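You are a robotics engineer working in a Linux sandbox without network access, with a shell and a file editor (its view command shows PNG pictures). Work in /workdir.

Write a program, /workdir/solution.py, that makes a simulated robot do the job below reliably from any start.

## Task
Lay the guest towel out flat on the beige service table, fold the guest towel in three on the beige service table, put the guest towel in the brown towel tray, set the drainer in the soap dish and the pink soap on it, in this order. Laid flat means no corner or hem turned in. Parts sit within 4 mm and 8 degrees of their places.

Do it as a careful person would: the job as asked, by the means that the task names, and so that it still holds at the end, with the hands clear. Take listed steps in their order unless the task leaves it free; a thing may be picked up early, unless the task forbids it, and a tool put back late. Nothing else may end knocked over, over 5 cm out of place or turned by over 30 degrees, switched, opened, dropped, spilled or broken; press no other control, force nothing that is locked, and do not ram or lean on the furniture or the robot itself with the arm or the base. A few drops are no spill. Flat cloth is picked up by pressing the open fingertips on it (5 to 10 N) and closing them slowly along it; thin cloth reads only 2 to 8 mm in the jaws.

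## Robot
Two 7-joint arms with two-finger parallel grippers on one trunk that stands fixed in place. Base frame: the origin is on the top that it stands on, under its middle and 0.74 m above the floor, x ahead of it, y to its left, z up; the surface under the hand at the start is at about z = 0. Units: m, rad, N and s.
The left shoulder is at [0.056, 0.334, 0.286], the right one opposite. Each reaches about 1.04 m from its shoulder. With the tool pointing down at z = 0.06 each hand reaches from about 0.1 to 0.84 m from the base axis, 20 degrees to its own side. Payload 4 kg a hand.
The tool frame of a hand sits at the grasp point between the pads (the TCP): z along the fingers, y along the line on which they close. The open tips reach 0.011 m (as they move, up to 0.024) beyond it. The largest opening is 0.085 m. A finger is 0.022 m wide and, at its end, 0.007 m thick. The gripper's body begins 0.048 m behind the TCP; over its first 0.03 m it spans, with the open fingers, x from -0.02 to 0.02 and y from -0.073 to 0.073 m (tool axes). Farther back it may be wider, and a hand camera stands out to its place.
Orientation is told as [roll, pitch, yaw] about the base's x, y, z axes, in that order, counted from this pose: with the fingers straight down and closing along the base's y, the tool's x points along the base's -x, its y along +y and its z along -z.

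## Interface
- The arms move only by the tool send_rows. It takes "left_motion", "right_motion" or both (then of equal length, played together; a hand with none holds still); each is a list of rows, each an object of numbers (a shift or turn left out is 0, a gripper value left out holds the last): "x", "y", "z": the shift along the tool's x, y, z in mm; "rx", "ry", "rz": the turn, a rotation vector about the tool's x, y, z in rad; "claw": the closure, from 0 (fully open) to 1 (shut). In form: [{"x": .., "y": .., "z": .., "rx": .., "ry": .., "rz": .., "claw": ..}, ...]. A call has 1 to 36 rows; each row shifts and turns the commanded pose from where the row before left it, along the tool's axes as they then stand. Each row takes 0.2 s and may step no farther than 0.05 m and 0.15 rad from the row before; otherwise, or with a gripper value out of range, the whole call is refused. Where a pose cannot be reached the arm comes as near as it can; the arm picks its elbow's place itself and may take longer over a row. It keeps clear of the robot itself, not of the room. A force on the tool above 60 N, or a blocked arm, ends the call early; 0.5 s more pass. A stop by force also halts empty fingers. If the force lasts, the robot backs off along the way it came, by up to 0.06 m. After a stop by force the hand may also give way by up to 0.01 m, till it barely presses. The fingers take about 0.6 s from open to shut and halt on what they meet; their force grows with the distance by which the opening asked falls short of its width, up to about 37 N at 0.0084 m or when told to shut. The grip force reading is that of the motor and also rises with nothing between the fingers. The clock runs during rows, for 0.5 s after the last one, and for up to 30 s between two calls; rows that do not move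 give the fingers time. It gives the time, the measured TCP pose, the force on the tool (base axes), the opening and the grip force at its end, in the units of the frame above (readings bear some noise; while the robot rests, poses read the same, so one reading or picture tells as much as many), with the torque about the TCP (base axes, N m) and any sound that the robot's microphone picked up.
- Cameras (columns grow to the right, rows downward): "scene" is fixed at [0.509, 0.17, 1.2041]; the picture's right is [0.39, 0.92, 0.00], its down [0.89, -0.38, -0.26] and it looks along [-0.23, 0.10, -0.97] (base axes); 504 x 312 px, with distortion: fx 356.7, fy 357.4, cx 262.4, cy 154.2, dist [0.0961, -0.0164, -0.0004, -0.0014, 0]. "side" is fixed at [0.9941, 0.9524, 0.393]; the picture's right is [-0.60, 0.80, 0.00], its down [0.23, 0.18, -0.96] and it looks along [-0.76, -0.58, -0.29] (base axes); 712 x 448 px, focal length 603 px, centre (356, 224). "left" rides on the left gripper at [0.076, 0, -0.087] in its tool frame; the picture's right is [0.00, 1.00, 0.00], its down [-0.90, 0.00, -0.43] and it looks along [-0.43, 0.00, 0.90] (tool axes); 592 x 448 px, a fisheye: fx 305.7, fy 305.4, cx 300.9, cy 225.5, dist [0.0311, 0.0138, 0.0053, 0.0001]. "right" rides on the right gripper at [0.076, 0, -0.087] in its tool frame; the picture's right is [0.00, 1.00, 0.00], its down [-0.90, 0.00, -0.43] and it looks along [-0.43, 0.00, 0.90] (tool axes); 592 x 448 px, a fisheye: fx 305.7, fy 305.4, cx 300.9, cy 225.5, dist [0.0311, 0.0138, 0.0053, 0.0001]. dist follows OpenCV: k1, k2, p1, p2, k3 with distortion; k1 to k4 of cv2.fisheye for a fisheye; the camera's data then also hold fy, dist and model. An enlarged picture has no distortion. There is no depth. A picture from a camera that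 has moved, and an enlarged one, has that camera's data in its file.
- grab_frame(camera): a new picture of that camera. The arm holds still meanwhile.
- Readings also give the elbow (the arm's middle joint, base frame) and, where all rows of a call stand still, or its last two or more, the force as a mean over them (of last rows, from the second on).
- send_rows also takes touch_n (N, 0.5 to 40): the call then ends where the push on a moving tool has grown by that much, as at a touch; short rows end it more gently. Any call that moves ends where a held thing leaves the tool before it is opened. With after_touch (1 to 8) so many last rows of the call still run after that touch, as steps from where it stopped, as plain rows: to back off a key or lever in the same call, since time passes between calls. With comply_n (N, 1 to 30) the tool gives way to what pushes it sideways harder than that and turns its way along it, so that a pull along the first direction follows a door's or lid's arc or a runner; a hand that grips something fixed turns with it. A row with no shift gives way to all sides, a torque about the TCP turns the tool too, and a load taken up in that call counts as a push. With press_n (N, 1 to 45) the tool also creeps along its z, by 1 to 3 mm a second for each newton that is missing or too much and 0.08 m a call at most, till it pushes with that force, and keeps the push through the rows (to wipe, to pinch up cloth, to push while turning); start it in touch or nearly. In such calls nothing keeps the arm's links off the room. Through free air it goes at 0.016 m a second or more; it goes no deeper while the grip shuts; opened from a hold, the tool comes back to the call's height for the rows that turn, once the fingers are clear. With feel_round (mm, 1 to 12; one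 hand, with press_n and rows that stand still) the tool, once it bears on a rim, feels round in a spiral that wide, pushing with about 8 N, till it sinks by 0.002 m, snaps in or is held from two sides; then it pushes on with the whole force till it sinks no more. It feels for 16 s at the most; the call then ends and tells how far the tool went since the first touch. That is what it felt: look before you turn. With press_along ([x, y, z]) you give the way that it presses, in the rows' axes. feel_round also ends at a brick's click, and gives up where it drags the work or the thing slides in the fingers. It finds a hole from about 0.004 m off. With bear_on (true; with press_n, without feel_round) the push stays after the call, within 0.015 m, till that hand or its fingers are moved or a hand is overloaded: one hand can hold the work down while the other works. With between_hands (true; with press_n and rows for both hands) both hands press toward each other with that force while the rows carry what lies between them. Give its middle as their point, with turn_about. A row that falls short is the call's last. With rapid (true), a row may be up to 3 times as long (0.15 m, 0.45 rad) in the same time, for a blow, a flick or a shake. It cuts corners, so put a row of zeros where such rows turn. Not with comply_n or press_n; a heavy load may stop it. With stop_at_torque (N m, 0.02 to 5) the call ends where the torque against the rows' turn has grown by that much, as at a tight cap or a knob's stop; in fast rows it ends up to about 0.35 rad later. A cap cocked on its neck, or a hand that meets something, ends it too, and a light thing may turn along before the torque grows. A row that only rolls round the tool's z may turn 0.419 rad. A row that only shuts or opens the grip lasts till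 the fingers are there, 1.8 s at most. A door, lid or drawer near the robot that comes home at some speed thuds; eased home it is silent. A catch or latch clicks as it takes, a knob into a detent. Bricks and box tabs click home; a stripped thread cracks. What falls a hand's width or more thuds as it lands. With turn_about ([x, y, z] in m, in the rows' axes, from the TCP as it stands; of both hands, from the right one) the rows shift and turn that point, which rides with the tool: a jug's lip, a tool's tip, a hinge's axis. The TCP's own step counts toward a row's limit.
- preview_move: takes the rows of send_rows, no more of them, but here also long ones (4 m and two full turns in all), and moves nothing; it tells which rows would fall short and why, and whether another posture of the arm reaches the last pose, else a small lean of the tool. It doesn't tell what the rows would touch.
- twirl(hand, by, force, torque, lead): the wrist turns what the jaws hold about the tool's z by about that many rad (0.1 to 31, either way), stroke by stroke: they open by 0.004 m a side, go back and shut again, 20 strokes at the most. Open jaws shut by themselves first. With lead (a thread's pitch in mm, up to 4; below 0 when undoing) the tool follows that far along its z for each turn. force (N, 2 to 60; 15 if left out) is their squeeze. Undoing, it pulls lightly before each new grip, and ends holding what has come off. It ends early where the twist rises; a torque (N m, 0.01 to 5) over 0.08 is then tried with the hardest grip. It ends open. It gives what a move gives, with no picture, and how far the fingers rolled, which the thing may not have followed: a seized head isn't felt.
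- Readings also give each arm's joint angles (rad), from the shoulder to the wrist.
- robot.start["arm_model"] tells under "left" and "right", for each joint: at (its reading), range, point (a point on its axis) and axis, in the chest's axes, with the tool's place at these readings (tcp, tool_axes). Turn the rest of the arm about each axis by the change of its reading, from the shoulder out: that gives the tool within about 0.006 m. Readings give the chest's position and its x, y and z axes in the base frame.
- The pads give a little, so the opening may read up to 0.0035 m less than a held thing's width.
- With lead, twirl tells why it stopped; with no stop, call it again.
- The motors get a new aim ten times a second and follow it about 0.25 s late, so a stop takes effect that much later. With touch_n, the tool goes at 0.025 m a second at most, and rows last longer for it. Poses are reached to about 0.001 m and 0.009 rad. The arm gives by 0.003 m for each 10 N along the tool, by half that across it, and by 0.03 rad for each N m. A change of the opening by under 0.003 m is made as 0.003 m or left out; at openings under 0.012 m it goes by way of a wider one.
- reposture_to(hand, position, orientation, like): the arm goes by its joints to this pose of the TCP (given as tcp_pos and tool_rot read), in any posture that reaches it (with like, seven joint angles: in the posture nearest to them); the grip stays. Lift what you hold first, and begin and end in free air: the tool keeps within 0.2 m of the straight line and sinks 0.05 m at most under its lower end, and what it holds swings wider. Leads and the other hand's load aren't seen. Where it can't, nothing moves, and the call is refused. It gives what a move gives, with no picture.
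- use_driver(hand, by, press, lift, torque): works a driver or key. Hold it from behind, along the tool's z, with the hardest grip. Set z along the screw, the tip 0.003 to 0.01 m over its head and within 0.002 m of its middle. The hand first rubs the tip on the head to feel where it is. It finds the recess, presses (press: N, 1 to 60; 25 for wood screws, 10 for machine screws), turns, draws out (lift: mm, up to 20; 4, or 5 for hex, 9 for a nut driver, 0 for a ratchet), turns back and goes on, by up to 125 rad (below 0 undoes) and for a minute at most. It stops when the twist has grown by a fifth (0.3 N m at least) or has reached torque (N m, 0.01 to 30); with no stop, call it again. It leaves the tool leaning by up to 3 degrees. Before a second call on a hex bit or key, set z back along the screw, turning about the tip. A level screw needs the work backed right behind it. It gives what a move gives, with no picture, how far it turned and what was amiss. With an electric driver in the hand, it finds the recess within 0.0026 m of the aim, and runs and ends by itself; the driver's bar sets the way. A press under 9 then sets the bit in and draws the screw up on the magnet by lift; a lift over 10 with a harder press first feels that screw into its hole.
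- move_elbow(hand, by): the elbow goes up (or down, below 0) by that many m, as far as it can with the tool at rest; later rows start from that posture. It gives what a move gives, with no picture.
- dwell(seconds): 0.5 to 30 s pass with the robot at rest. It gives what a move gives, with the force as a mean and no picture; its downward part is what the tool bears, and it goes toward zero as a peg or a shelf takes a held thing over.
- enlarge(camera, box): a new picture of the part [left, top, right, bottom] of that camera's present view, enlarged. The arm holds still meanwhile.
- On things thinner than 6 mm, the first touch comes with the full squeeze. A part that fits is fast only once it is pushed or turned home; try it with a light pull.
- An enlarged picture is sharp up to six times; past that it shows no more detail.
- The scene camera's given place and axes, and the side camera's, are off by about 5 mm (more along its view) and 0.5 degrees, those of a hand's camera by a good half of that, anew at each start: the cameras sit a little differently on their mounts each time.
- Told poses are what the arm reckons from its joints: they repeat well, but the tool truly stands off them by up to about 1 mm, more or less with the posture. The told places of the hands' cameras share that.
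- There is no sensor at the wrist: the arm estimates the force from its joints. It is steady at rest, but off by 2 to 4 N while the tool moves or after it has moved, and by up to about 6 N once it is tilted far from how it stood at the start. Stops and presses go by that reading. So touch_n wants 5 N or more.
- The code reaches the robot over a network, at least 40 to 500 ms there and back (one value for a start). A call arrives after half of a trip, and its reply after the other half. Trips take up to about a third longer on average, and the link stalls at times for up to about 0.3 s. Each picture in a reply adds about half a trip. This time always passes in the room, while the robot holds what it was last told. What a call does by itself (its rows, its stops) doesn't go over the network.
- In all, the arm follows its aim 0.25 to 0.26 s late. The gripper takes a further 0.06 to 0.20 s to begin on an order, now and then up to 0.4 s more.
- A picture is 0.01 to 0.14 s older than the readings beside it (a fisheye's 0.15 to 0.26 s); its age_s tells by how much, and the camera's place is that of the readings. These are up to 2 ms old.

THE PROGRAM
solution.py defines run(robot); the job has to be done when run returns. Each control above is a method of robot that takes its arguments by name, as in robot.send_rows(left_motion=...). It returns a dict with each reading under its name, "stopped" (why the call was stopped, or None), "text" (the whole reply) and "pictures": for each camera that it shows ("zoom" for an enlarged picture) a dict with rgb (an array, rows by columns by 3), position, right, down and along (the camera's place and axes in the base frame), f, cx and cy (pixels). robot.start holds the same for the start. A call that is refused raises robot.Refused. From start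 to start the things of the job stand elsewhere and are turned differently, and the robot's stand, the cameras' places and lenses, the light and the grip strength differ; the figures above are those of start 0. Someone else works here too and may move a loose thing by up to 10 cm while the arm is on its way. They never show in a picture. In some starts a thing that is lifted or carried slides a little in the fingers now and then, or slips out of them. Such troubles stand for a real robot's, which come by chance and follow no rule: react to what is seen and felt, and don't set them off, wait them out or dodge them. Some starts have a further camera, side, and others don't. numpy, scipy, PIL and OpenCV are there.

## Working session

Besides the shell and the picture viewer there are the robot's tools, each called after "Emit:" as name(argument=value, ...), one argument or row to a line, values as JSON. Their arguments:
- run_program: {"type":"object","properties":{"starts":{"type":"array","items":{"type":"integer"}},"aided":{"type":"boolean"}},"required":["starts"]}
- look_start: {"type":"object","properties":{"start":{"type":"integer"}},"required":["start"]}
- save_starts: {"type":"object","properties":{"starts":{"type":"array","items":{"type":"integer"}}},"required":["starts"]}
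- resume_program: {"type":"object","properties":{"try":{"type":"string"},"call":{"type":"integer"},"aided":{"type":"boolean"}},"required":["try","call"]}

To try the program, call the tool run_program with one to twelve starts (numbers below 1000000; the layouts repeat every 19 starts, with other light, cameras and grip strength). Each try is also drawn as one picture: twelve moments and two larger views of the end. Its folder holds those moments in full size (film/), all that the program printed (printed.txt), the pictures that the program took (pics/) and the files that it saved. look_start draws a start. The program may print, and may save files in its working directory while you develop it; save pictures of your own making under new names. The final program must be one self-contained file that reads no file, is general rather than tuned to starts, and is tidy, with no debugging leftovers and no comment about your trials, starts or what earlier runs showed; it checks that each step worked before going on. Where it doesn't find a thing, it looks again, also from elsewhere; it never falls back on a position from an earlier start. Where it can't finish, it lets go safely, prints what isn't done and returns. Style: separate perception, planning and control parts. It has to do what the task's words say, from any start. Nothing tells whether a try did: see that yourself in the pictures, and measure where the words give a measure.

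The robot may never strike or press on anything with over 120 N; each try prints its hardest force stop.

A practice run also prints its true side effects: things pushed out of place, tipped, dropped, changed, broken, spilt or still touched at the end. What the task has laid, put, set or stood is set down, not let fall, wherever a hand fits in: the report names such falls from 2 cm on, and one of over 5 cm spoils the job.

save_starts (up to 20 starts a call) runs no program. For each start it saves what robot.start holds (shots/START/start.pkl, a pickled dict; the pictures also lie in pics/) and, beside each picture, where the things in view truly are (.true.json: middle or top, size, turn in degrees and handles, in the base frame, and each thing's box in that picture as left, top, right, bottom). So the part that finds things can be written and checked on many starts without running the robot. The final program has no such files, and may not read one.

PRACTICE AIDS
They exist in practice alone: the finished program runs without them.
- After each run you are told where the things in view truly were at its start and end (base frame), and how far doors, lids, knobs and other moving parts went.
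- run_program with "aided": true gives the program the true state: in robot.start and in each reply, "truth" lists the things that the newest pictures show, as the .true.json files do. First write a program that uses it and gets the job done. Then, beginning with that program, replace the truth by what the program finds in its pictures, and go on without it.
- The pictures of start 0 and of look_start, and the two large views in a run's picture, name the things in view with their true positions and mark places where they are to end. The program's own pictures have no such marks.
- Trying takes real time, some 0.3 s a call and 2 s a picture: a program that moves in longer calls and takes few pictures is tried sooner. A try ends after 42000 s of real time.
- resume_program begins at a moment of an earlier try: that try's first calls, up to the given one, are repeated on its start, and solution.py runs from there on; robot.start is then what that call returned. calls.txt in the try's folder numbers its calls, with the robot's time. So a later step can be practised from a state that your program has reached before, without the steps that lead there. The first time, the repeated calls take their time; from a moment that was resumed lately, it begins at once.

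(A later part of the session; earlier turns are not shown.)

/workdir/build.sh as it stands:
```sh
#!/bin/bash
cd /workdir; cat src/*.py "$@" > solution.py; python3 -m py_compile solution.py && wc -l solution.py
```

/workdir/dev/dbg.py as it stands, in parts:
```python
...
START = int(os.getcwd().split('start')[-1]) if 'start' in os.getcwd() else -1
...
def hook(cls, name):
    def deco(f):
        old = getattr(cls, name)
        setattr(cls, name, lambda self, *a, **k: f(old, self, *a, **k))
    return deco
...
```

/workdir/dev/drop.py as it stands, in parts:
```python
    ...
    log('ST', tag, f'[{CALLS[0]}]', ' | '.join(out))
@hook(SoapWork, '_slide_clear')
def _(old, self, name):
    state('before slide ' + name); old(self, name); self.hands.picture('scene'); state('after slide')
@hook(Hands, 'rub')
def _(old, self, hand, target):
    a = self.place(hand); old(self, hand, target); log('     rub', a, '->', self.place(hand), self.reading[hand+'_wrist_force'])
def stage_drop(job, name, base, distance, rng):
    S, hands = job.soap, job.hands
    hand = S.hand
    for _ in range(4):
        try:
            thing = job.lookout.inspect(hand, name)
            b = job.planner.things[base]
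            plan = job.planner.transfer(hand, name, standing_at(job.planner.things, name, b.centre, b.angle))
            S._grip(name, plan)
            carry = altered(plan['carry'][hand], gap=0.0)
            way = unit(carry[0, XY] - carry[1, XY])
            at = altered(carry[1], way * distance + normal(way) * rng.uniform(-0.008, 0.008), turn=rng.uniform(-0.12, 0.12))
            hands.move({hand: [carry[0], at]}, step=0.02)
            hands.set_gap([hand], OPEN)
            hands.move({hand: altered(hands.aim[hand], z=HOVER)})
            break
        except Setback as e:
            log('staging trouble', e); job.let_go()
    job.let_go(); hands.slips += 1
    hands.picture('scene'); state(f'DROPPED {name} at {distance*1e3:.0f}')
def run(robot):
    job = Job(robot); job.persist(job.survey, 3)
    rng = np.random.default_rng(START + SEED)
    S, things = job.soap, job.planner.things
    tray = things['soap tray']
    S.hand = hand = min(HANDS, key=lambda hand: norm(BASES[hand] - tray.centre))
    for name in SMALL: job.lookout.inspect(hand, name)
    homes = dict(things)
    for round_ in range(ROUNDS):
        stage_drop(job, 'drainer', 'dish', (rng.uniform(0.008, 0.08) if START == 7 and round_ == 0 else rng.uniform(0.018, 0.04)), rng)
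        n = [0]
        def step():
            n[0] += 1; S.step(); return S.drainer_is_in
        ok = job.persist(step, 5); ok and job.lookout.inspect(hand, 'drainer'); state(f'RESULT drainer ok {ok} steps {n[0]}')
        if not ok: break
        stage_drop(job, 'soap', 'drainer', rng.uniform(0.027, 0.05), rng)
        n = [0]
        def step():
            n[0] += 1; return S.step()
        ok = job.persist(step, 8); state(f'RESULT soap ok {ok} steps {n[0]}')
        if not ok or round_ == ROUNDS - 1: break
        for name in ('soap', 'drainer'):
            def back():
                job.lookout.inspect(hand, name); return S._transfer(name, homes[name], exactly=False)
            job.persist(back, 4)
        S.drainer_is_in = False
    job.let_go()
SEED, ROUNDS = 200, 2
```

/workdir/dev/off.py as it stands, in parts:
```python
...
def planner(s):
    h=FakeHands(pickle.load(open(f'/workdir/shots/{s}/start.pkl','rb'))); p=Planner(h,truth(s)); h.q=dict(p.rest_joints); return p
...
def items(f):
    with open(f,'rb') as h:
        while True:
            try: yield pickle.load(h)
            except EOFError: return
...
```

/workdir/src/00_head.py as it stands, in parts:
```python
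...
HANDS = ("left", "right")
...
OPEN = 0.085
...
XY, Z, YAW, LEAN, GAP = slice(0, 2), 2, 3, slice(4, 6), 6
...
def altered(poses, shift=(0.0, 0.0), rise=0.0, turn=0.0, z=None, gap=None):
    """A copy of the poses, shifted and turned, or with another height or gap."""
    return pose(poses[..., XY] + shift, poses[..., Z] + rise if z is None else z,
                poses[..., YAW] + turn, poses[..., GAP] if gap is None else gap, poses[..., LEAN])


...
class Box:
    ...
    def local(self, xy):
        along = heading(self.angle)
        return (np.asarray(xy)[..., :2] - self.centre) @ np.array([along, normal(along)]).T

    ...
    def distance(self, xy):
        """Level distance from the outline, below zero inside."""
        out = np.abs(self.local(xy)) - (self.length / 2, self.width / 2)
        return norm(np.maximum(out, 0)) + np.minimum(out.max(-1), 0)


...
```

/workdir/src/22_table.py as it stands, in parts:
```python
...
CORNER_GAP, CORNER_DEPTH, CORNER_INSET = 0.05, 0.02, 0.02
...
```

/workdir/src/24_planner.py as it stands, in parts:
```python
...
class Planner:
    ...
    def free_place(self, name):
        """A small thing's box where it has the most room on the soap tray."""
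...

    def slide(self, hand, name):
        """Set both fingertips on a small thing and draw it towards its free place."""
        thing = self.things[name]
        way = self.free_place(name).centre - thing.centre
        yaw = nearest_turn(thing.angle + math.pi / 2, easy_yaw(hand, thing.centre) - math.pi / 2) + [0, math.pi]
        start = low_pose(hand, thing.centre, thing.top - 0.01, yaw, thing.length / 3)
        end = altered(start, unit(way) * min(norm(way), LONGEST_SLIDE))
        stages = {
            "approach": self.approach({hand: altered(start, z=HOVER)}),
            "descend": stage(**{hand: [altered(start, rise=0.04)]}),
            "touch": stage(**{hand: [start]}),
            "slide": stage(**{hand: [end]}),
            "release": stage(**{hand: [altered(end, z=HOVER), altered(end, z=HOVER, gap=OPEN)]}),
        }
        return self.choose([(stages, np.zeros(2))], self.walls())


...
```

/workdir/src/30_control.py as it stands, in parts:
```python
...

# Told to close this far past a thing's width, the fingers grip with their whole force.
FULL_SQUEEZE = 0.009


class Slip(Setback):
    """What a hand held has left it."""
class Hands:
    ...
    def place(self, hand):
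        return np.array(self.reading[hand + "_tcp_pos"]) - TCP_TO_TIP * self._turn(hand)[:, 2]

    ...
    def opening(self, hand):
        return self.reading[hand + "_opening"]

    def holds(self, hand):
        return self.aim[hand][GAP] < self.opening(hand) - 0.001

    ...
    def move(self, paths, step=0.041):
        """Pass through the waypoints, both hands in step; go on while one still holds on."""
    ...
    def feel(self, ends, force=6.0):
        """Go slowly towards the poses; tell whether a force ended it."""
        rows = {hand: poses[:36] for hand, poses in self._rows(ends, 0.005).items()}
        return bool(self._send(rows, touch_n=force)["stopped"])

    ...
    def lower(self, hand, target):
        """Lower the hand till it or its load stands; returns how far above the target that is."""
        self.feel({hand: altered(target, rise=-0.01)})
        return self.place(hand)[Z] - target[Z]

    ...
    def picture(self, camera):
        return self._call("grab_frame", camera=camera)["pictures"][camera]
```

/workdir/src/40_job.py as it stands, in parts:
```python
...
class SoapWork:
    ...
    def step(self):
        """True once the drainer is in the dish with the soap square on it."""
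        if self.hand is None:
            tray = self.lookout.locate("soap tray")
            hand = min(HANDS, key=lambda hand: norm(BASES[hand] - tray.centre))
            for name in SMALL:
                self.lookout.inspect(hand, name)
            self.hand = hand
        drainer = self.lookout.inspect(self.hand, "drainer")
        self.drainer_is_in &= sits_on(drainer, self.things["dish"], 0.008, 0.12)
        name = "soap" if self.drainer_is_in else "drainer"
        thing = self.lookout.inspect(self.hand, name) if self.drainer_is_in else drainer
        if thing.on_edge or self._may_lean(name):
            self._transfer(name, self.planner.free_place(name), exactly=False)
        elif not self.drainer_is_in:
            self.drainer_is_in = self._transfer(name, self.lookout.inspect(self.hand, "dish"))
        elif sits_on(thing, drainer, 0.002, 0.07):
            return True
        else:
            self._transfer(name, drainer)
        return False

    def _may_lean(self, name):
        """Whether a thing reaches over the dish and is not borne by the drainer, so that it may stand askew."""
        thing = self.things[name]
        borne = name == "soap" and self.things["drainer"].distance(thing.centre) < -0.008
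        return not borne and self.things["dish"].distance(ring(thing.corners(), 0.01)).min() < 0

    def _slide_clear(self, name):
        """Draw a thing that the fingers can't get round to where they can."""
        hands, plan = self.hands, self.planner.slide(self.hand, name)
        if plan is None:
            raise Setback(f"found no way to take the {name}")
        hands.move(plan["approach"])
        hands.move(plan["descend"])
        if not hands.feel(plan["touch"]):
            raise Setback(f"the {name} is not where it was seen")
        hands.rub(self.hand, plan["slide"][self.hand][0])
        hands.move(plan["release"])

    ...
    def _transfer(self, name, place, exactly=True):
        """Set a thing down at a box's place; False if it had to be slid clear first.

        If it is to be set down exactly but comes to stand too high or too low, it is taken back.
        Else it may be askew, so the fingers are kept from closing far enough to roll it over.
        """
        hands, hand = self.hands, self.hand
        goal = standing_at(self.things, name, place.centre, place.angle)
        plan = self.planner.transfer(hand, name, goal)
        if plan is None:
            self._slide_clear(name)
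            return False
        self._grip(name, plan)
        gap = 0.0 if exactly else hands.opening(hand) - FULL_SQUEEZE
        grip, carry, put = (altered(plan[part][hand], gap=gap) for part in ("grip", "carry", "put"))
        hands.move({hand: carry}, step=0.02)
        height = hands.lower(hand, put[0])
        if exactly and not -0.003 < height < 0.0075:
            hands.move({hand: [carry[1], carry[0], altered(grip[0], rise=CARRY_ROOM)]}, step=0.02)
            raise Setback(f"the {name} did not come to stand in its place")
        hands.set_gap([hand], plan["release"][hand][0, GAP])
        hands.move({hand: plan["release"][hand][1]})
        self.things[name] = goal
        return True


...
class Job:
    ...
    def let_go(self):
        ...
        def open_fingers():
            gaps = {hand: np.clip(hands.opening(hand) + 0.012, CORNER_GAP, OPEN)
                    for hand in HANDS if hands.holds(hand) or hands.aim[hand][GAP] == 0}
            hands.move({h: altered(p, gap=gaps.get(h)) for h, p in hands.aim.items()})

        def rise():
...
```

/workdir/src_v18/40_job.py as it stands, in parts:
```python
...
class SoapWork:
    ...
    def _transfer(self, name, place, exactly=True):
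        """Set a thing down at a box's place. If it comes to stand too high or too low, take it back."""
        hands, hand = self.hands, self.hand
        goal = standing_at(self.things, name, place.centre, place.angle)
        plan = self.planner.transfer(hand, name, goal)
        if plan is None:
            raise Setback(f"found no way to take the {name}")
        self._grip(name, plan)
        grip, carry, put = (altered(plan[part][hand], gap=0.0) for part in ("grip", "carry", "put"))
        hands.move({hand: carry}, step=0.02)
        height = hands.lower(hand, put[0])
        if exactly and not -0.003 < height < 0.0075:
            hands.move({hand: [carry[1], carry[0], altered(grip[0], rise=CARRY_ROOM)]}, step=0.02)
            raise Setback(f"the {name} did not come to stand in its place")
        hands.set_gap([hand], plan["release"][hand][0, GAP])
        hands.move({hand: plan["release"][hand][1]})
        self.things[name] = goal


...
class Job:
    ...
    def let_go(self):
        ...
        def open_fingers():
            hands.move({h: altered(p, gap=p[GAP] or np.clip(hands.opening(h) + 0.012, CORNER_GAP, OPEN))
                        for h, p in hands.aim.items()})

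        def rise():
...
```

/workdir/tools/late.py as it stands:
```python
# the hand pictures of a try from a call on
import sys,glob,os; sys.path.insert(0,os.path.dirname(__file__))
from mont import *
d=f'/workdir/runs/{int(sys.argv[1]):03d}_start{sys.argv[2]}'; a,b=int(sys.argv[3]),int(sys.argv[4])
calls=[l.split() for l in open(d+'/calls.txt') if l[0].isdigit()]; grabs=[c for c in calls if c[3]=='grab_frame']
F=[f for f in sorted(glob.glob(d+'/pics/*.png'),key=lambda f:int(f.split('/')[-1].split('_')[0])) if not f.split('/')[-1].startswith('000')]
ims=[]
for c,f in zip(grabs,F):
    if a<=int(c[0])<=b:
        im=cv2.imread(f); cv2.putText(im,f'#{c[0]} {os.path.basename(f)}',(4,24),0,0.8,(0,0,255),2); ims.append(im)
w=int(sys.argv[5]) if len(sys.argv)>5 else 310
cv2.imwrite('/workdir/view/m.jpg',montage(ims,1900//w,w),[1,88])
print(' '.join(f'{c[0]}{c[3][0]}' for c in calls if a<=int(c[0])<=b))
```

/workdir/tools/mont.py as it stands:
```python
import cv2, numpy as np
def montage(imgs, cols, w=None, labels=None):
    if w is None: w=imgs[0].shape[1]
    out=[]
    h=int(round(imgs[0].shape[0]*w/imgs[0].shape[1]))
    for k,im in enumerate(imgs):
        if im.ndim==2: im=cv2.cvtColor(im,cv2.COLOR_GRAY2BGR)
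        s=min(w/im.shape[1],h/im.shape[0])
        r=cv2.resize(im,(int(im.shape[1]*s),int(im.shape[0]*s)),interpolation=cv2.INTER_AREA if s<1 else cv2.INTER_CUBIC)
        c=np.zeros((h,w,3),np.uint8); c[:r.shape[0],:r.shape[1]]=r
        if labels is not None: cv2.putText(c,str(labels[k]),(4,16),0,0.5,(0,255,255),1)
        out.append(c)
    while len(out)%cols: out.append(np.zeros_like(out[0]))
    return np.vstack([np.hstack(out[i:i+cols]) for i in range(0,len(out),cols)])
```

```bash
cd /workdir; tac runs/033_start10/log.txt | sed '/DROPPED drainer/q' | tac | head -16 | cut -c1-220
```

```text
ST DROPPED drainer at 27 [154] dish [-79.745  -2.803] z 12 yaw -180.0 | drainer [-59.745  -2.794] z 27 yaw -179.0 | soap [94.255 -3.726] z 15 yaw 180.0
   find [156] drainer h 0.21 match 0.69 [0.577 0.138] err mm [-2.738 -1.731] deg 0.5 top -22.0
   find [158] drainer h 0.22 match 0.86 [0.58  0.137] err mm [ 0.377 -3.242] deg 0.2 top -17.0
INSPECT [158] t=224.3 drainer err mm [ 0.377 -3.242] deg 0.2 top -17.0 {'left': array([0.002, 0.004])}
  > transfer drainer {'exactly': False} [158]
     grip plan [ 0.58   0.137  0.017  3.163 -0.    -0.     0.073] put [0.577 0.21  0.012 3.141 0.    0.    0.057]
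   find [161] drainer h 0.16 match 0.86 [0.577 0.139] err mm [-3.034 -0.742] deg 0.5 top -17.0
     gripped 0.0557 33.8 [ 0.198  0.495 -0.029]
     release [164] {'left': (0.0557, 33.8)}
     lower [166] left -0.0003 stopped in row 5 (left hand): the force on the tool changed by as much as was asked; the commanded pose now lies on the row's line, as far along as the tool got [0.2, 0.8, 0.1]
   find [170] drainer h 0.21 match 0.34 [0.559 0.219] err mm [-18.466  13.733] deg -1.6 top -37.0
   find [172] drainer h 0.37 match 0.34 [0.572 0.226] err mm [-4.794 20.997] deg 1.1 top -37.0
   find [174] drainer h 0.44 match 0.32 [0.574 0.225] err mm [-2.513 19.749] deg -0.3 top -37.0
   find [176] drainer h 0.58 match 0.20 [0.582 0.223] err mm [ 4.779 18.059] deg -0.6 top -37.0
   find [178] drainer h 0.65 match 0.20 [0.59  0.224] err mm [13.366 19.175] deg -1.4 top -37.0
   find [180] drainer h 0.65 match 0.26 [0.583 0.22 ] err mm [ 5.803 15.43 ] deg 2.6 top -37.0
```

```bash
cd /workdir; grep -E "^(16[1-9]) " runs/033_start10/calls.txt | cut -c1-400; ls runs/033_start10 runs/033_start10/film; python3 tools/late.py 033 10 154 172 620
```

```text
161 228.2 s grab_frame
162 229.7 s send_rows
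163 231.2 s send_rows
164 232.7 s send_rows
165 234.8 s send_rows
166 236.4 s send_rows
167 237.4 s send_rows
168 239.4 s send_rows
169 240.6 s send_rows
runs/033_start10:
calls.txt
data.pkl
film
film.png
log.txt
pics
printed.txt
solution.py

runs/033_start10/film:
00_0s.png
01_19s.png
02_36s.png
03_61s.png
04_81s.png
05_104s.png
06_122s.png
07_148s.png
08_188s.png
09_231s.png
10_274s.png
11_330s.png
154g 155s 156g 157s 158g 159s 160s 161g 162s 163s 164s 165s 166s 167s 168s 169s 170g 171s 172g
```

View /workdir/view/m.jpg

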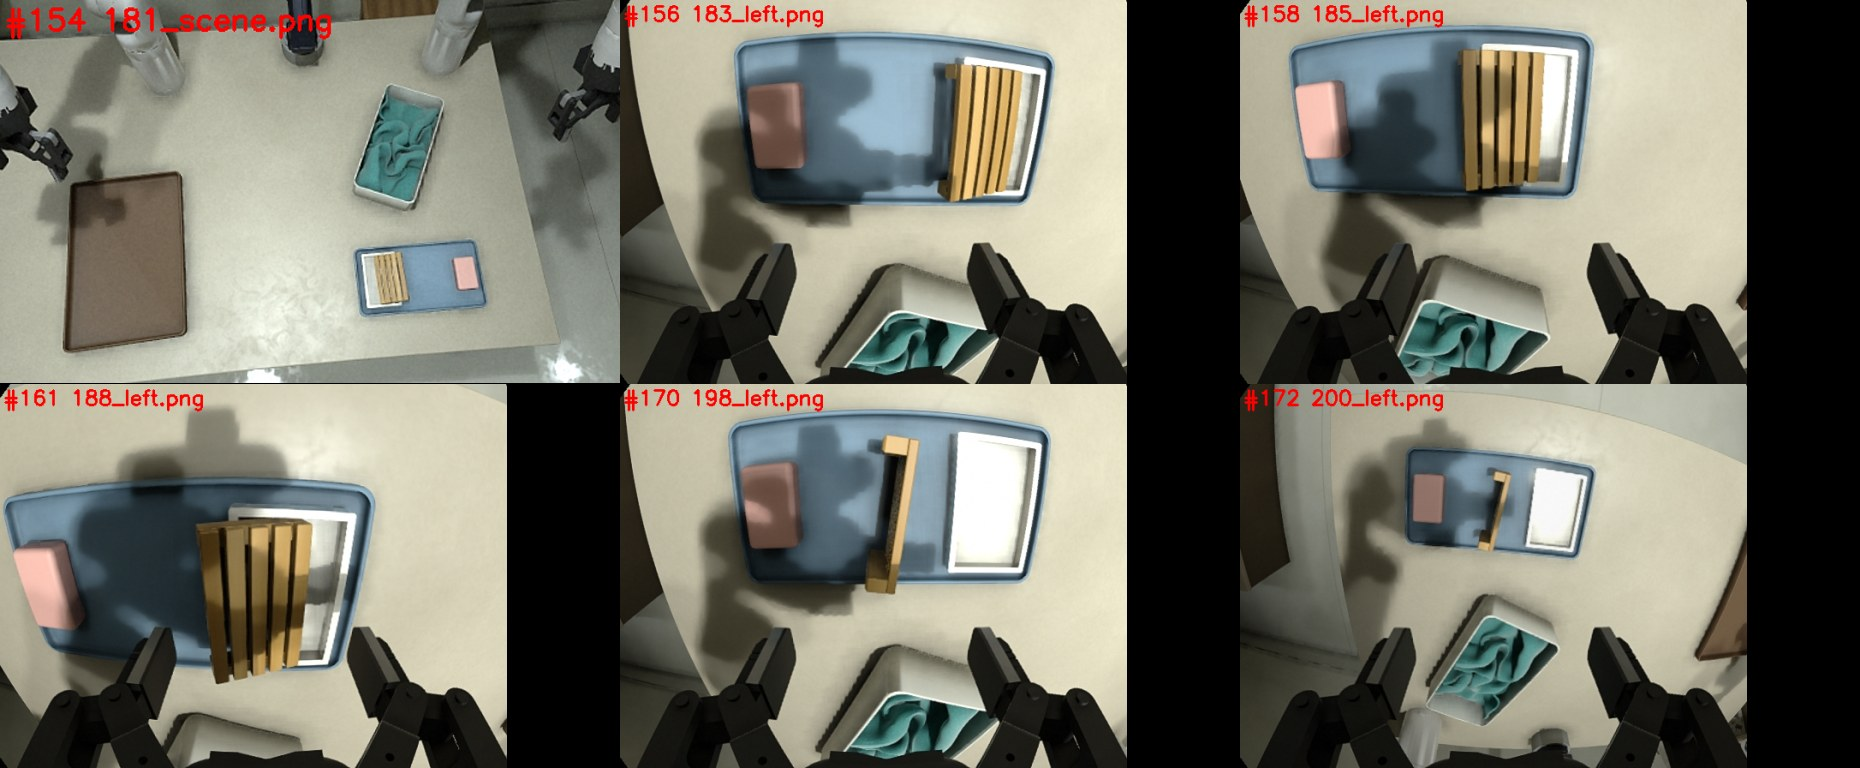

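```bash
cd /workdir; python3 - <<'E'
p='src/30_control.py'; s=open(p).read()
s=s.replace('''# Told to close this far past a thing's width, the fingers grip with their whole force.
FULL_SQUEEZE = 0.009


''','')
open(p,'w').write(s)
p='src/40_job.py'; s=open(p).read()
s=s.replace('''        Else it may be askew, so the fingers are kept from closing far enough to roll it over.
''','''        Else it may be askew in the fingers, and is not pressed down, which could roll it over.
''')
s=s.replace('''        gap = 0.0 if exactly else hands.opening(hand) - FULL_SQUEEZE
        grip, carry, put = (altered(plan[part][hand], gap=gap) for part in ("grip", "carry", "put"))
''','''        grip, carry, put = (altered(plan[part][hand], gap=0.0) for part in ("grip", "carry", "put"))
''')
s=s.replace('''        height = hands.lower(hand, put[0])
        if exactly and not -0.003 < height < 0.0075:
''','''        if not exactly:
            hands.feel({hand: altered(put[0], rise=0.003)})
        elif not -0.003 < hands.lower(hand, put[0]) < 0.0075:
''')
s=s.replace('''            gaps = {hand: np.clip(hands.opening(hand) + 0.012, CORNER_GAP, OPEN)
                    for hand in HANDS if hands.holds(hand) or hands.aim[hand][GAP] == 0}
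            hands.move({h: altered(p, gap=gaps.get(h)) for h, p in hands.aim.items()})
''','''            hands.move({h: altered(p, gap=p[GAP] or np.clip(hands.opening(h) + 0.012, CORNER_GAP, OPEN))
                        for h, p in hands.aim.items()})
''')
open(p,'w').write(s)
p='dev/drop.py'; s=open(p).read()
s=s.replace("(rng.uniform(0.008, 0.08) if START == 7 and round_ == 0 else rng.uniform(0.018, 0.04))","rng.uniform(0.022, 0.03)")
s=s.replace("rng.uniform(-0.008, 0.008), turn=rng.uniform(-0.12, 0.12))","rng.uniform(-0.008, 0.008) * (name == 'soap'), turn=rng.uniform(-0.12, 0.12) * (1 if name == 'soap' else 0.1))")
s=s.replace("rng.uniform(0.027, 0.05)","rng.uniform(0.029, 0.04)")
open(p,'w').write(s)
E
grep -n "def moved_with" -A8 src/*.py; diff src/30_control.py src_v25/30_control.py; ./build.sh dev/dbg.py dev/drop.py
```

```text
src/24_planner.py:45:def moved_with(poses, before, after):
src/24_planner.py-46-    """The poses, carried along by a box that goes to another one's place."""
src/24_planner.py-47-    turn, rise = nearest_turn(after.angle - before.angle, 0.0), after.bottom - before.bottom
src/24_planner.py-48-    return pose(after.centre + turned(poses[..., XY] - before.centre, turn), poses[..., Z] + rise,
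src/24_planner.py-49-                poses[..., YAW] + turn, poses[..., GAP], turned(poses[..., LEAN], turn))
src/24_planner.py-50-
src/24_planner.py-51-
src/24_planner.py-52-def turn_across(drags, line, other_way):
src/24_planner.py-53-    """The turn that sets a line across the drag, the short way round or the other."""
16c16
<         self.aim, self.knocks, self.slips = {}, 0, 0
---
>         self.aim, self.knocks = {}, 0
56d55
<         self.slips += "left the tool" in (reply.get("stopped") or "")
113c112,115
<     def _press(self, rows, force=6.0):
---
>     def pinch(self, hands, force=6.0, stages=2):
>         """Shut the fingers while their tips keep pressing down."""
>         shares = np.linspace(1, 0, stages + 1)[1:]
>         rows = {hand: altered(self.aim[hand], gap=self.aim[hand][GAP] * shares) for hand in hands}
117,124d118
< 
<     def pinch(self, hands):
<         """Shut the fingers while their tips keep pressing down."""
<         self._press({hand: altered(self.aim[hand], gap=self.aim[hand][GAP] * np.array([0.5, 0.0])) for hand in hands})
< 
<     def rub(self, hand, target):
<         """Go slowly to over the target while the fingertips keep pressing down."""
<         self._press(self._rows({hand: altered(target, z=self.aim[hand][Z])}, 0.003))
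2115 solution.py
```

Emit:
run_program(
  starts=[7,10,11,3,12,15],
  aided=true,
)

```text
start 7: the program ran to its end; ended at 366 s after 256 calls; force stops 0; side effects: none; picture: runs/034_start7/film.png
truly, at the start (base frame, m): guest towel middle [0.306, 0.186, 0.024], its own corners [[0.411, 0.119, 0.007], [0.42, 0.224, 0.007], [0.218, 0.273, 0.024], [0.17, 0.158, 0.048]], 27% lying open; beige service table top [0.33, -0.15, 0.0], turned 90.0 degrees; towel tray top [0.466, -0.427, 0.004], turned 104.0 degrees; soap drainer middle [0.58, 0.214, 0.014], turned 180.0 degrees; guest soap middle [0.58, 0.294, 0.015], turned 180.0 degrees; laundry tub middle [0.306, 0.188, 0.033], turned 76.0 degrees; soap tray middle [0.58, 0.2, 0.006], turned 90.0 degrees; soap dish middle [0.58, 0.12, 0.012], turned 180.0 degrees; brown towel tray middle [0.466, -0.427, 0.011], turned 104.0 degrees
truly, at the end (base frame, m): guest towel middle [0.306, 0.186, 0.024], its own corners [[0.411, 0.119, 0.007], [0.42, 0.224, 0.007], [0.218, 0.273, 0.024], [0.17, 0.158, 0.048]], 27% lying open; beige service table top [0.33, -0.15, 0.0], turned 90.0 degrees; towel tray top [0.466, -0.427, 0.004], turned 104.0 degrees; soap drainer middle [0.581, 0.119, 0.019], turned -179.0 degrees; guest soap middle [0.58, 0.118, 0.04], turned -180.0 degrees; brown towel tray middle [0.466, -0.427, 0.011], turned 104.0 degrees; laundry tub middle [0.306, 0.188, 0.033], turned 76.0 degrees; soap tray middle [0.58, 0.2, 0.006], turned 90.0 degrees

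start 10: the program ran to its end; ended at 200 s after 135 calls; force stops 0; side effects: none; picture: runs/034_start10/film.png
truly, at the start (base frame, m): guest towel middle [0.294, 0.189, 0.024], its own corners [[0.385, 0.105, 0.007], [0.413, 0.207, 0.007], [0.222, 0.291, 0.024], [0.156, 0.185, 0.048]], 26% lying open; beige service table top [0.33, -0.15, 0.0], turned 90.0 degrees; towel tray top [0.484, -0.399, 0.004], turned 92.0 degrees; soap drainer middle [0.58, 0.214, 0.014], turned 180.0 degrees; guest soap middle [0.58, 0.294, 0.015], turned 180.0 degrees; soap tray middle [0.58, 0.2, 0.006], turned 90.0 degrees; soap dish middle [0.58, 0.12, 0.012], turned 180.0 degrees; laundry tub middle [0.294, 0.191, 0.033], turned 66.0 degrees
truly, at the end (base frame, m): guest towel middle [0.294, 0.189, 0.024], its own corners [[0.385, 0.105, 0.007], [0.413, 0.207, 0.007], [0.222, 0.291, 0.024], [0.156, 0.185, 0.048]], 26% lying open; beige service table top [0.33, -0.15, 0.0], turned 90.0 degrees; towel tray top [0.484, -0.399, 0.004], turned 92.0 degrees; soap drainer middle [0.578, 0.149, 0.038], turned 180.0 degrees; guest soap middle [0.58, 0.294, 0.015], turned -180.0 degrees; brown towel tray middle [0.484, -0.399, 0.011], turned 92.0 degrees; laundry tub middle [0.294, 0.191, 0.033], turned 66.0 degrees; soap tray middle [0.58, 0.2, 0.006], turned 90.0 degrees
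Trying again: the fingers did not get the drainer
Trying again: the drainer is not in sight
Trying again: the drainer is not in sight
Trying again: the drainer is not in sight
Trying again: the drainer is not in sight

start 11: the program ran to its end; ended at 370 s after 259 calls; force stops 0; side effects: none; picture: runs/034_start11/film.png
truly, at the start (base frame, m): guest towel middle [0.351, 0.188, 0.024], its own corners [[0.47, 0.155, 0.007], [0.448, 0.258, 0.007], [0.241, 0.246, 0.024], [0.23, 0.122, 0.048]], 26% lying open; beige service table top [0.33, -0.15, 0.0], turned 90.0 degrees; towel tray top [0.482, -0.439, 0.004], turned 78.0 degrees; soap drainer middle [0.58, 0.214, 0.014], turned 180.0 degrees; guest soap middle [0.58, 0.294, 0.015], turned 180.0 degrees; soap tray middle [0.58, 0.2, 0.006], turned 90.0 degrees; laundry tub middle [0.35, 0.19, 0.033], turned 93.0 degrees; soap dish middle [0.58, 0.12, 0.012], turned 180.0 degrees
truly, at the end (base frame, m): guest towel middle [0.351, 0.188, 0.024], its own corners [[0.47, 0.155, 0.007], [0.448, 0.258, 0.007], [0.241, 0.246, 0.024], [0.23, 0.122, 0.048]], 26% lying open; beige service table top [0.33, -0.15, 0.0], turned 90.0 degrees; towel tray top [0.482, -0.439, 0.004], turned 78.0 degrees; soap drainer middle [0.579, 0.147, 0.038], turned 179.0 degrees; guest soap middle [0.58, 0.295, 0.015], turned 180.0 degrees; brown towel tray middle [0.482, -0.439, 0.011], turned 78.0 degrees; laundry tub middle [0.35, 0.19, 0.033], turned 93.0 degrees; soap tray middle [0.58, 0.2, 0.006], turned 90.0 degrees
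Trying again: the fingers did not get the drainer
Trying again: the drainer is not in sight
Trying again: the drainer is not in sight
Trying again: the drainer is not in sight
Trying again: the drainer is not in sight

start 3: the program ran to its end; ended at 344 s after 236 calls; force stops 0; side effects: none; picture: runs/034_start3/film.png
truly, at the start (base frame, m): guest towel middle [0.264, 0.175, 0.024], its own corners [[0.352, 0.087, 0.007], [0.383, 0.188, 0.007], [0.196, 0.279, 0.024], [0.125, 0.176, 0.048]], 27% lying open; beige service table top [0.33, -0.15, 0.0], turned 90.0 degrees; towel tray top [0.495, -0.434, 0.004], turned 105.0 degrees; soap drainer middle [0.58, 0.214, 0.014], turned 180.0 degrees; guest soap middle [0.58, 0.294, 0.015], turned 180.0 degrees; laundry tub middle [0.264, 0.177, 0.033], turned 64.0 degrees; soap dish middle [0.58, 0.12, 0.012], turned 180.0 degrees; soap tray middle [0.58, 0.2, 0.006], turned 90.0 degrees
truly, at the end (base frame, m): guest towel middle [0.264, 0.175, 0.024], its own corners [[0.352, 0.087, 0.007], [0.383, 0.188, 0.007], [0.196, 0.279, 0.024], [0.125, 0.176, 0.048]], 27% lying open; beige service table top [0.33, -0.15, 0.0], turned 90.0 degrees; towel tray top [0.495, -0.434, 0.004], turned 105.0 degrees; soap drainer middle [0.579, 0.12, 0.019], turned 180.0 degrees; guest soap middle [0.579, 0.12, 0.04], turned -180.0 degrees; brown towel tray middle [0.495, -0.434, 0.011], turned 105.0 degrees; laundry tub middle [0.264, 0.177, 0.033], turned 64.0 degrees; soap tray middle [0.58, 0.2, 0.006], turned 90.0 degrees

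start 12: the program ran to its end; ended at 467 s after 301 calls; force stops 0; side effects: none; picture: runs/034_start12/film.png
truly, at the start (base frame, m): guest towel middle [0.3, 0.199, 0.024], its own corners [[0.414, 0.151, 0.007], [0.405, 0.256, 0.007], [0.198, 0.271, 0.024], [0.171, 0.149, 0.048]], 26% lying open; beige service table top [0.33, -0.15, 0.0], turned 90.0 degrees; towel tray top [0.469, -0.41, 0.004], turned 69.0 degrees; soap drainer middle [0.58, 0.214, 0.014], turned 180.0 degrees; guest soap middle [0.58, 0.294, 0.015], turned 180.0 degrees; laundry tub middle [0.299, 0.202, 0.033], turned 86.0 degrees; soap dish middle [0.58, 0.12, 0.012], turned 180.0 degrees; soap tray middle [0.58, 0.2, 0.006], turned 90.0 degrees
truly, at the end (base frame, m): guest towel middle [0.3, 0.199, 0.024], its own corners [[0.414, 0.151, 0.007], [0.405, 0.256, 0.007], [0.198, 0.271, 0.024], [0.171, 0.149, 0.048]], 26% lying open; beige service table top [0.33, -0.15, 0.0], turned 90.0 degrees; towel tray top [0.469, -0.41, 0.004], turned 69.0 degrees; soap drainer middle [0.58, 0.12, 0.019], turned -180.0 degrees; guest soap middle [0.581, 0.119, 0.04], turned -180.0 degrees; brown towel tray middle [0.469, -0.41, 0.011], turned 69.0 degrees; laundry tub middle [0.299, 0.202, 0.033], turned 86.0 degrees; soap tray middle [0.58, 0.2, 0.006], turned 90.0 degrees
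Trying again: the drainer is not where it was seen
Trying again: the drainer did not come to stand in its place

start 15: the program ran to its end; ended at 195 s after 135 calls; force stops 0; side effects: none; picture: runs/034_start15/film.png
truly, at the start (base frame, m): guest towel middle [0.321, 0.192, 0.024], its own corners [[0.444, 0.21, 0.007], [0.382, 0.295, 0.007], [0.197, 0.201, 0.024], [0.237, 0.083, 0.048]], 27% lying open; beige service table top [0.33, -0.15, 0.0], turned 90.0 degrees; towel tray top [0.515, -0.406, 0.004], turned 103.0 degrees; soap drainer middle [0.58, 0.214, 0.014], turned 180.0 degrees; guest soap middle [0.58, 0.294, 0.015], turned 180.0 degrees; laundry tub middle [0.319, 0.194, 0.033], turned 117.0 degrees; soap dish middle [0.58, 0.12, 0.012], turned 180.0 degrees; soap tray middle [0.58, 0.2, 0.006], turned 90.0 degrees
truly, at the end (base frame, m): guest towel middle [0.321, 0.192, 0.024], its own corners [[0.444, 0.21, 0.007], [0.382, 0.295, 0.007], [0.197, 0.201, 0.024], [0.237, 0.083, 0.048]], 27% lying open; beige service table top [0.33, -0.15, 0.0], turned 90.0 degrees; towel tray top [0.515, -0.406, 0.004], turned 103.0 degrees; soap drainer middle [0.581, 0.137, 0.038], turned 179.0 degrees; guest soap middle [0.58, 0.294, 0.015], turned -180.0 degrees; brown towel tray middle [0.515, -0.406, 0.011], turned 103.0 degrees; laundry tub middle [0.319, 0.194, 0.033], turned 117.0 degrees; soap tray middle [0.58, 0.2, 0.006], turned 90.0 degrees
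Trying again: the fingers did not get the drainer
Trying again: the drainer is not in sight
Trying again: the drainer is not in sight
Trying again: the drainer is not in sight
Trying again: the drainer is not in sight
```

```bash
cd /workdir; for s in 7 10 11 3 12 15; do echo "== $s"; grep -E "^ST (DROP|RES)|staging|release|gripped|grip plan|LETGO.*Setback" runs/034_start$s/log.txt | cut -c1-175 | grep -A4 -E "DROPPED drainer" | grep -v "^--";  grep -E "^ST (DROPPED|RESULT) soap" runs/034_start$s/log.txt | sed 's/dish.*| soap/soap/'; done
```

```text
== 7
ST DROPPED drainer at 24 [46] dish [-80.221   1.1  ] z 12 yaw -180.0 | drainer [-60.22    2.076] z 27 yaw -178.0 | soap [93.779  0.896] z 15 yaw -180.0
     grip plan [ 0.579  0.137  0.017  3.179 -0.    -0.     0.073] put [0.581 0.21  0.012 3.143 0.    0.    0.057]
     gripped 0.0554 21.9 [-0.143  0.585  0.271]
     release [58] {'left': (0.0554, 21.7)}
     grip plan [ 0.583  0.214  0.011  3.147 -0.    -0.     0.073] put [0.58  0.12  0.016 3.148 0.    0.    0.057]
ST DROPPED drainer at 29 [170] dish [-80.221   1.1  ] z 12 yaw -180.0 | drainer [-57.222   0.073] z 28 yaw -180.0 | soap [91.779  0.898] z 15 yaw -180.0
     grip plan [ 0.581  0.141  0.017  3.145 -0.    -0.     0.073] put [0.581 0.21  0.012 3.143 0.    0.    0.057]
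     gripped 0.0548 21.9 [-0.19  -0.247  0.371]
     release [182] {'left': (0.0548, 21.7)}
     grip plan [ 0.58   0.213  0.011  3.151 -0.    -0.     0.073] put [0.58  0.119 0.016 3.151 0.    0.    0.057]
ST DROPPED soap at 35 [93] soap [-7.221  1.014] z 25 yaw -169.0
ST RESULT soap ok True steps 3 [129] soap [-81.22    2.101] z 40 yaw -180.0
ST DROPPED soap at 40 [217] soap [-21.234  -9.969] z 25 yaw 166.0
ST RESULT soap ok True steps 3 [251] soap [-82.221   1.102] z 40 yaw -180.0
== 10
ST DROPPED drainer at 28 [46] dish [-78.571  -2.924] z 12 yaw -180.0 | drainer [-54.571  -1.903] z 28 yaw -179.0 | soap [95.429 -2.774] z 15 yaw -180.0
     grip plan [ 0.579  0.14   0.017  3.147 -0.    -0.     0.073] put [0.577 0.214 0.012 3.141 0.    0.    0.057]
LETGO [56] <run_path>.Setback: the fingers did not get the drainer {'left': 0.0061, 'right': 0.0851}
     release [57] {'left': (0.0061, 32.8)}
LETGO [74] <run_path>.Setback: the drainer is not in sight {'left': 0.0851, 'right': 0.0851}
== 11
ST DROPPED drainer at 26 [46] dish [-79.716  -0.812] z 12 yaw -180.0 | drainer [-61.712   0.129] z 27 yaw 179.0 | soap [94.283 -1.382] z 15 yaw -180.0
     grip plan [ 0.579  0.136  0.017  3.141 -0.     0.     0.073] put [0.579 0.215 0.012 3.145 0.    0.    0.057]
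     gripped 0.0559 19.8 [-0.141 -0.025  0.171]
     release [58] {'left': (0.0559, 20.2)}
     grip plan [ 0.58   0.218  0.011  3.162 -0.    -0.     0.073] put [0.58  0.12  0.016 3.147 0.    0.    0.057]
ST DROPPED drainer at 29 [170] dish [-79.716  -0.812] z 12 yaw 180.0 | drainer [-57.712   0.116] z 28 yaw 179.0 | soap [95.283 -1.386] z 15 yaw 180.0
     grip plan [ 0.579  0.141  0.017  3.125 -0.     0.     0.073] put [0.579 0.215 0.012 3.145 0.    0.    0.057]
LETGO [180] <run_path>.Setback: the fingers did not get the drainer {'left': 0.0059, 'right': 0.0853}
     release [181] {'left': (0.0059, 18.6)}
LETGO [198] <run_path>.Setback: the drainer is not in sight {'left': 0.0853, 'right': 0.0853}
ST DROPPED soap at 36 [93] soap [-15.683   8.978] z 25 yaw 173.0
ST RESULT soap ok True steps 3 [129] soap [-81.719  -1.806] z 40 yaw -179.0
== 3
ST DROPPED drainer at 28 [46] dish [-81.599   3.455] z 12 yaw -180.0 | drainer [-63.598   4.433] z 27 yaw 179.0 | soap [92.401  3.243] z 15 yaw -180.0
     grip plan [ 0.578  0.137  0.017  3.139 -0.     0.     0.073] put [0.583 0.212 0.012 3.143 0.    0.    0.057]
     gripped 0.0559 35.7 [ 0.165  0.036 -0.229]
     release [58] {'left': (0.0559, 35.9)}
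     grip plan [ 0.585  0.215  0.011  3.15  -0.    -0.     0.073] put [0.58  0.119 0.016 3.144 0.    0.    0.057]
ST DROPPED drainer at 27 [154] dish [-81.599   3.455] z 12 yaw -180.0 | drainer [-61.601   2.43 ] z 27 yaw -179.0 | soap [92.402  4.243] z 15 yaw 180.0
     grip plan [ 0.581  0.14   0.017  3.144 -0.    -0.     0.073] put [0.583 0.212 0.012 3.143 0.    0.    0.057]
     gripped 0.0557 35.9 [ 0.277 -0.679  0.371]
     release [166] {'left': (0.0557, 36.0)}
     grip plan [ 0.582  0.213  0.011  3.122 -0.     0.     0.073] put [0.58  0.12  0.016 3.146 0.    0.    0.057]
ST DROPPED soap at 32 [93] soap [11.398  1.341] z 15 yaw -177.0
ST RESULT soap ok True steps 2 [113] soap [-82.601   2.456] z 40 yaw -180.0
ST DROPPED soap at 39 [213] soap [ 6.39  -5.653] z 15 yaw 169.0
ST RESULT soap ok True steps 2 [231] soap [-81.598   4.455] z 40 yaw -180.0
== 12
ST DROPPED drainer at 27 [46] dish [-78.709   1.877] z 12 yaw 180.0 | drainer [-61.709   1.836] z 27 yaw 179.0 | soap [95.291  1.465] z 15 yaw -180.0
     grip plan [ 0.578  0.135  0.017  3.123 -0.     0.     0.073] put [0.582 0.214 0.012 3.144 0.    0.    0.057]
     gripped 0.0559 25.1 [ 0.204 -0.433  0.371]
     release [58] {'left': (0.0553, 22.6)}
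     grip plan [ 0.584  0.217  0.011  3.151 -0.    -0.     0.073] put [0.58  0.12  0.016 3.146 0.    0.    0.057]
ST DROPPED drainer at 30 [199] dish [-78.709   1.877] z 12 yaw 180.0 | drainer [-58.709   1.829] z 27 yaw 179.0 | soap [94.291  1.467] z 15 yaw -180.0
     grip plan [ 0.58   0.139  0.017  3.124 -0.     0.     0.073] put [0.582 0.214 0.012 3.144 0.    0.    0.057]
     gripped 0.0553 25.0 [-0.467  0.063  0.971]
     release [211] {'left': (0.0553, 24.4)}
     grip plan [ 0.581  0.218  0.011  3.157 -0.    -0.     0.073] put [0.58  0.119 0.016 3.138 0.    0.    0.057]
ST DROPPED soap at 38 [138] soap [ 7.27  -7.327] z 15 yaw -180.0
ST RESULT soap ok True steps 2 [158] soap [-80.709   1.881] z 40 yaw 180.0
ST DROPPED soap at 37 [262] soap [-13.711   0.723] z 25 yaw -180.0
ST RESULT soap ok True steps 3 [296] soap [-79.711   0.879] z 40 yaw -180.0
== 15
ST DROPPED drainer at 29 [46] dish [-76.743   2.476] z 12 yaw 180.0 | drainer [-54.744   2.694] z 28 yaw 180.0 | soap [97.249  4.204] z 15 yaw 180.0
     grip plan [ 0.581  0.14   0.017  3.122 -0.     0.     0.073] put [0.583 0.212 0.012 3.132 0.    0.    0.057]
LETGO [56] <run_path>.Setback: the fingers did not get the drainer {'left': 0.0248, 'right': 0.0853}
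     release [57] {'left': (0.0248, 35.2)}
LETGO [74] <run_path>.Setback: the drainer is not in sight {'left': 0.0848, 'right': 0.0853}
```

```bash
cd /workdir; python3 - <<'E'
p='src/24_planner.py'; s=open(p).read()
s=s.replace('''    def slide(self, hand, name):
        """Set both fingertips on a small thing and draw it towards its free place."""
        thing = self.things[name]
        way = self.free_place(name).centre - thing.centre
''','''    def slide(self, hand, name, goal):
        """Set both fingertips on a small thing and draw it towards the goal's middle."""
        thing = self.things[name]
        way = goal.centre - thing.centre
''')
open(p,'w').write(s)
p='src/40_job.py'; s=open(p).read()
s=s.replace('''        if thing.on_edge or self._may_lean(name):
''','''        if not self.drainer_is_in and self._straddles_rim(drainer):
            self._slide(name, self.things["dish"])
        elif thing.on_edge or self._may_lean(name):
''')
s=s.replace('''    def _may_lean(self, name):
''','''    def _straddles_rim(self, drainer):
        """Whether the drainer may slope from the dish's floor to its rim, too steeply to be gripped."""
        dish = self.things["dish"]
        return dish.distance(drainer.centre) < -0.003 and abs(dish.local(drainer.centre)[1]) > 0.013

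    def _may_lean(self, name):
''')
s=s.replace('''    def _slide_clear(self, name):
        """Draw a thing that the fingers can't get round to where they can."""
        hands, plan = self.hands, self.planner.slide(self.hand, name)
''','''    def _slide(self, name, goal):
        """Draw a thing that can't be gripped where it lies towards a better place."""
        hands, plan = self.hands, self.planner.slide(self.hand, name, goal)
''')
s=s.replace("            self._slide_clear(name)\n","            self._slide(name, self.planner.free_place(name))\n")
open(p,'w').write(s)
p='dev/drop.py'; s=open(p).read()
s=s.replace("@hook(SoapWork, '_slide_clear')\ndef _(old, self, name):","@hook(SoapWork, '_slide')\ndef _(old, self, name, goal):").replace("old(self, name); self.hands.picture('scene')","old(self, name, goal); self.hands.picture('scene')")
s=s.replace("stage_drop(job, 'drainer', 'dish', rng.uniform(0.022, 0.03), rng)","stage_drop(job, 'drainer', 'dish', rng.uniform(0.026, 0.031) if round_ < 2 else rng.uniform(0.014, 0.036), rng, round_ >= 2)")
s=s.replace("def stage_drop(job, name, base, distance, rng):","def stage_drop(job, name, base, distance, rng, wild=True):")
s=s.replace("* (name == 'soap')","* wild").replace("(1 if name == 'soap' else 0.1)","(1 if wild else 0.1)")
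a=s.index("        stage_drop(job, 'soap'"); b=s.index("        for name in ('soap', 'drainer'):")
s=s[:a]+"        if round_ == ROUNDS - 1: break\n"+s[b:].replace("('soap', 'drainer')","('drainer',)")
s=s.replace("SEED, ROUNDS = 200, 2","SEED, ROUNDS = 200, 3")
open(p,'w').write(s)
E
tail -25 dev/drop.py; ./build.sh dev/dbg.py dev/drop.py
```

```text
    job.let_go(); hands.slips += 1
    hands.picture('scene'); state(f'DROPPED {name} at {distance*1e3:.0f}')
def run(robot):
    job = Job(robot); job.persist(job.survey, 3)
    rng = np.random.default_rng(START + SEED)
    S, things = job.soap, job.planner.things
    tray = things['soap tray']
    S.hand = hand = min(HANDS, key=lambda hand: norm(BASES[hand] - tray.centre))
    for name in SMALL: job.lookout.inspect(hand, name)
    homes = dict(things)
    for round_ in range(ROUNDS):
        stage_drop(job, 'drainer', 'dish', rng.uniform(0.026, 0.031) if round_ < 2 else rng.uniform(0.014, 0.036), rng, round_ >= 2)
        n = [0]
        def step():
            n[0] += 1; S.step(); return S.drainer_is_in
        ok = job.persist(step, 5); ok and job.lookout.inspect(hand, 'drainer'); state(f'RESULT drainer ok {ok} steps {n[0]}')
        if not ok: break
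        if round_ == ROUNDS - 1: break
        for name in ('drainer',):
            def back():
                job.lookout.inspect(hand, name); return S._transfer(name, homes[name], exactly=False)
            job.persist(back, 4)
        S.drainer_is_in = False
    job.let_go()
SEED, ROUNDS = 200, 3
2117 solution.py
```

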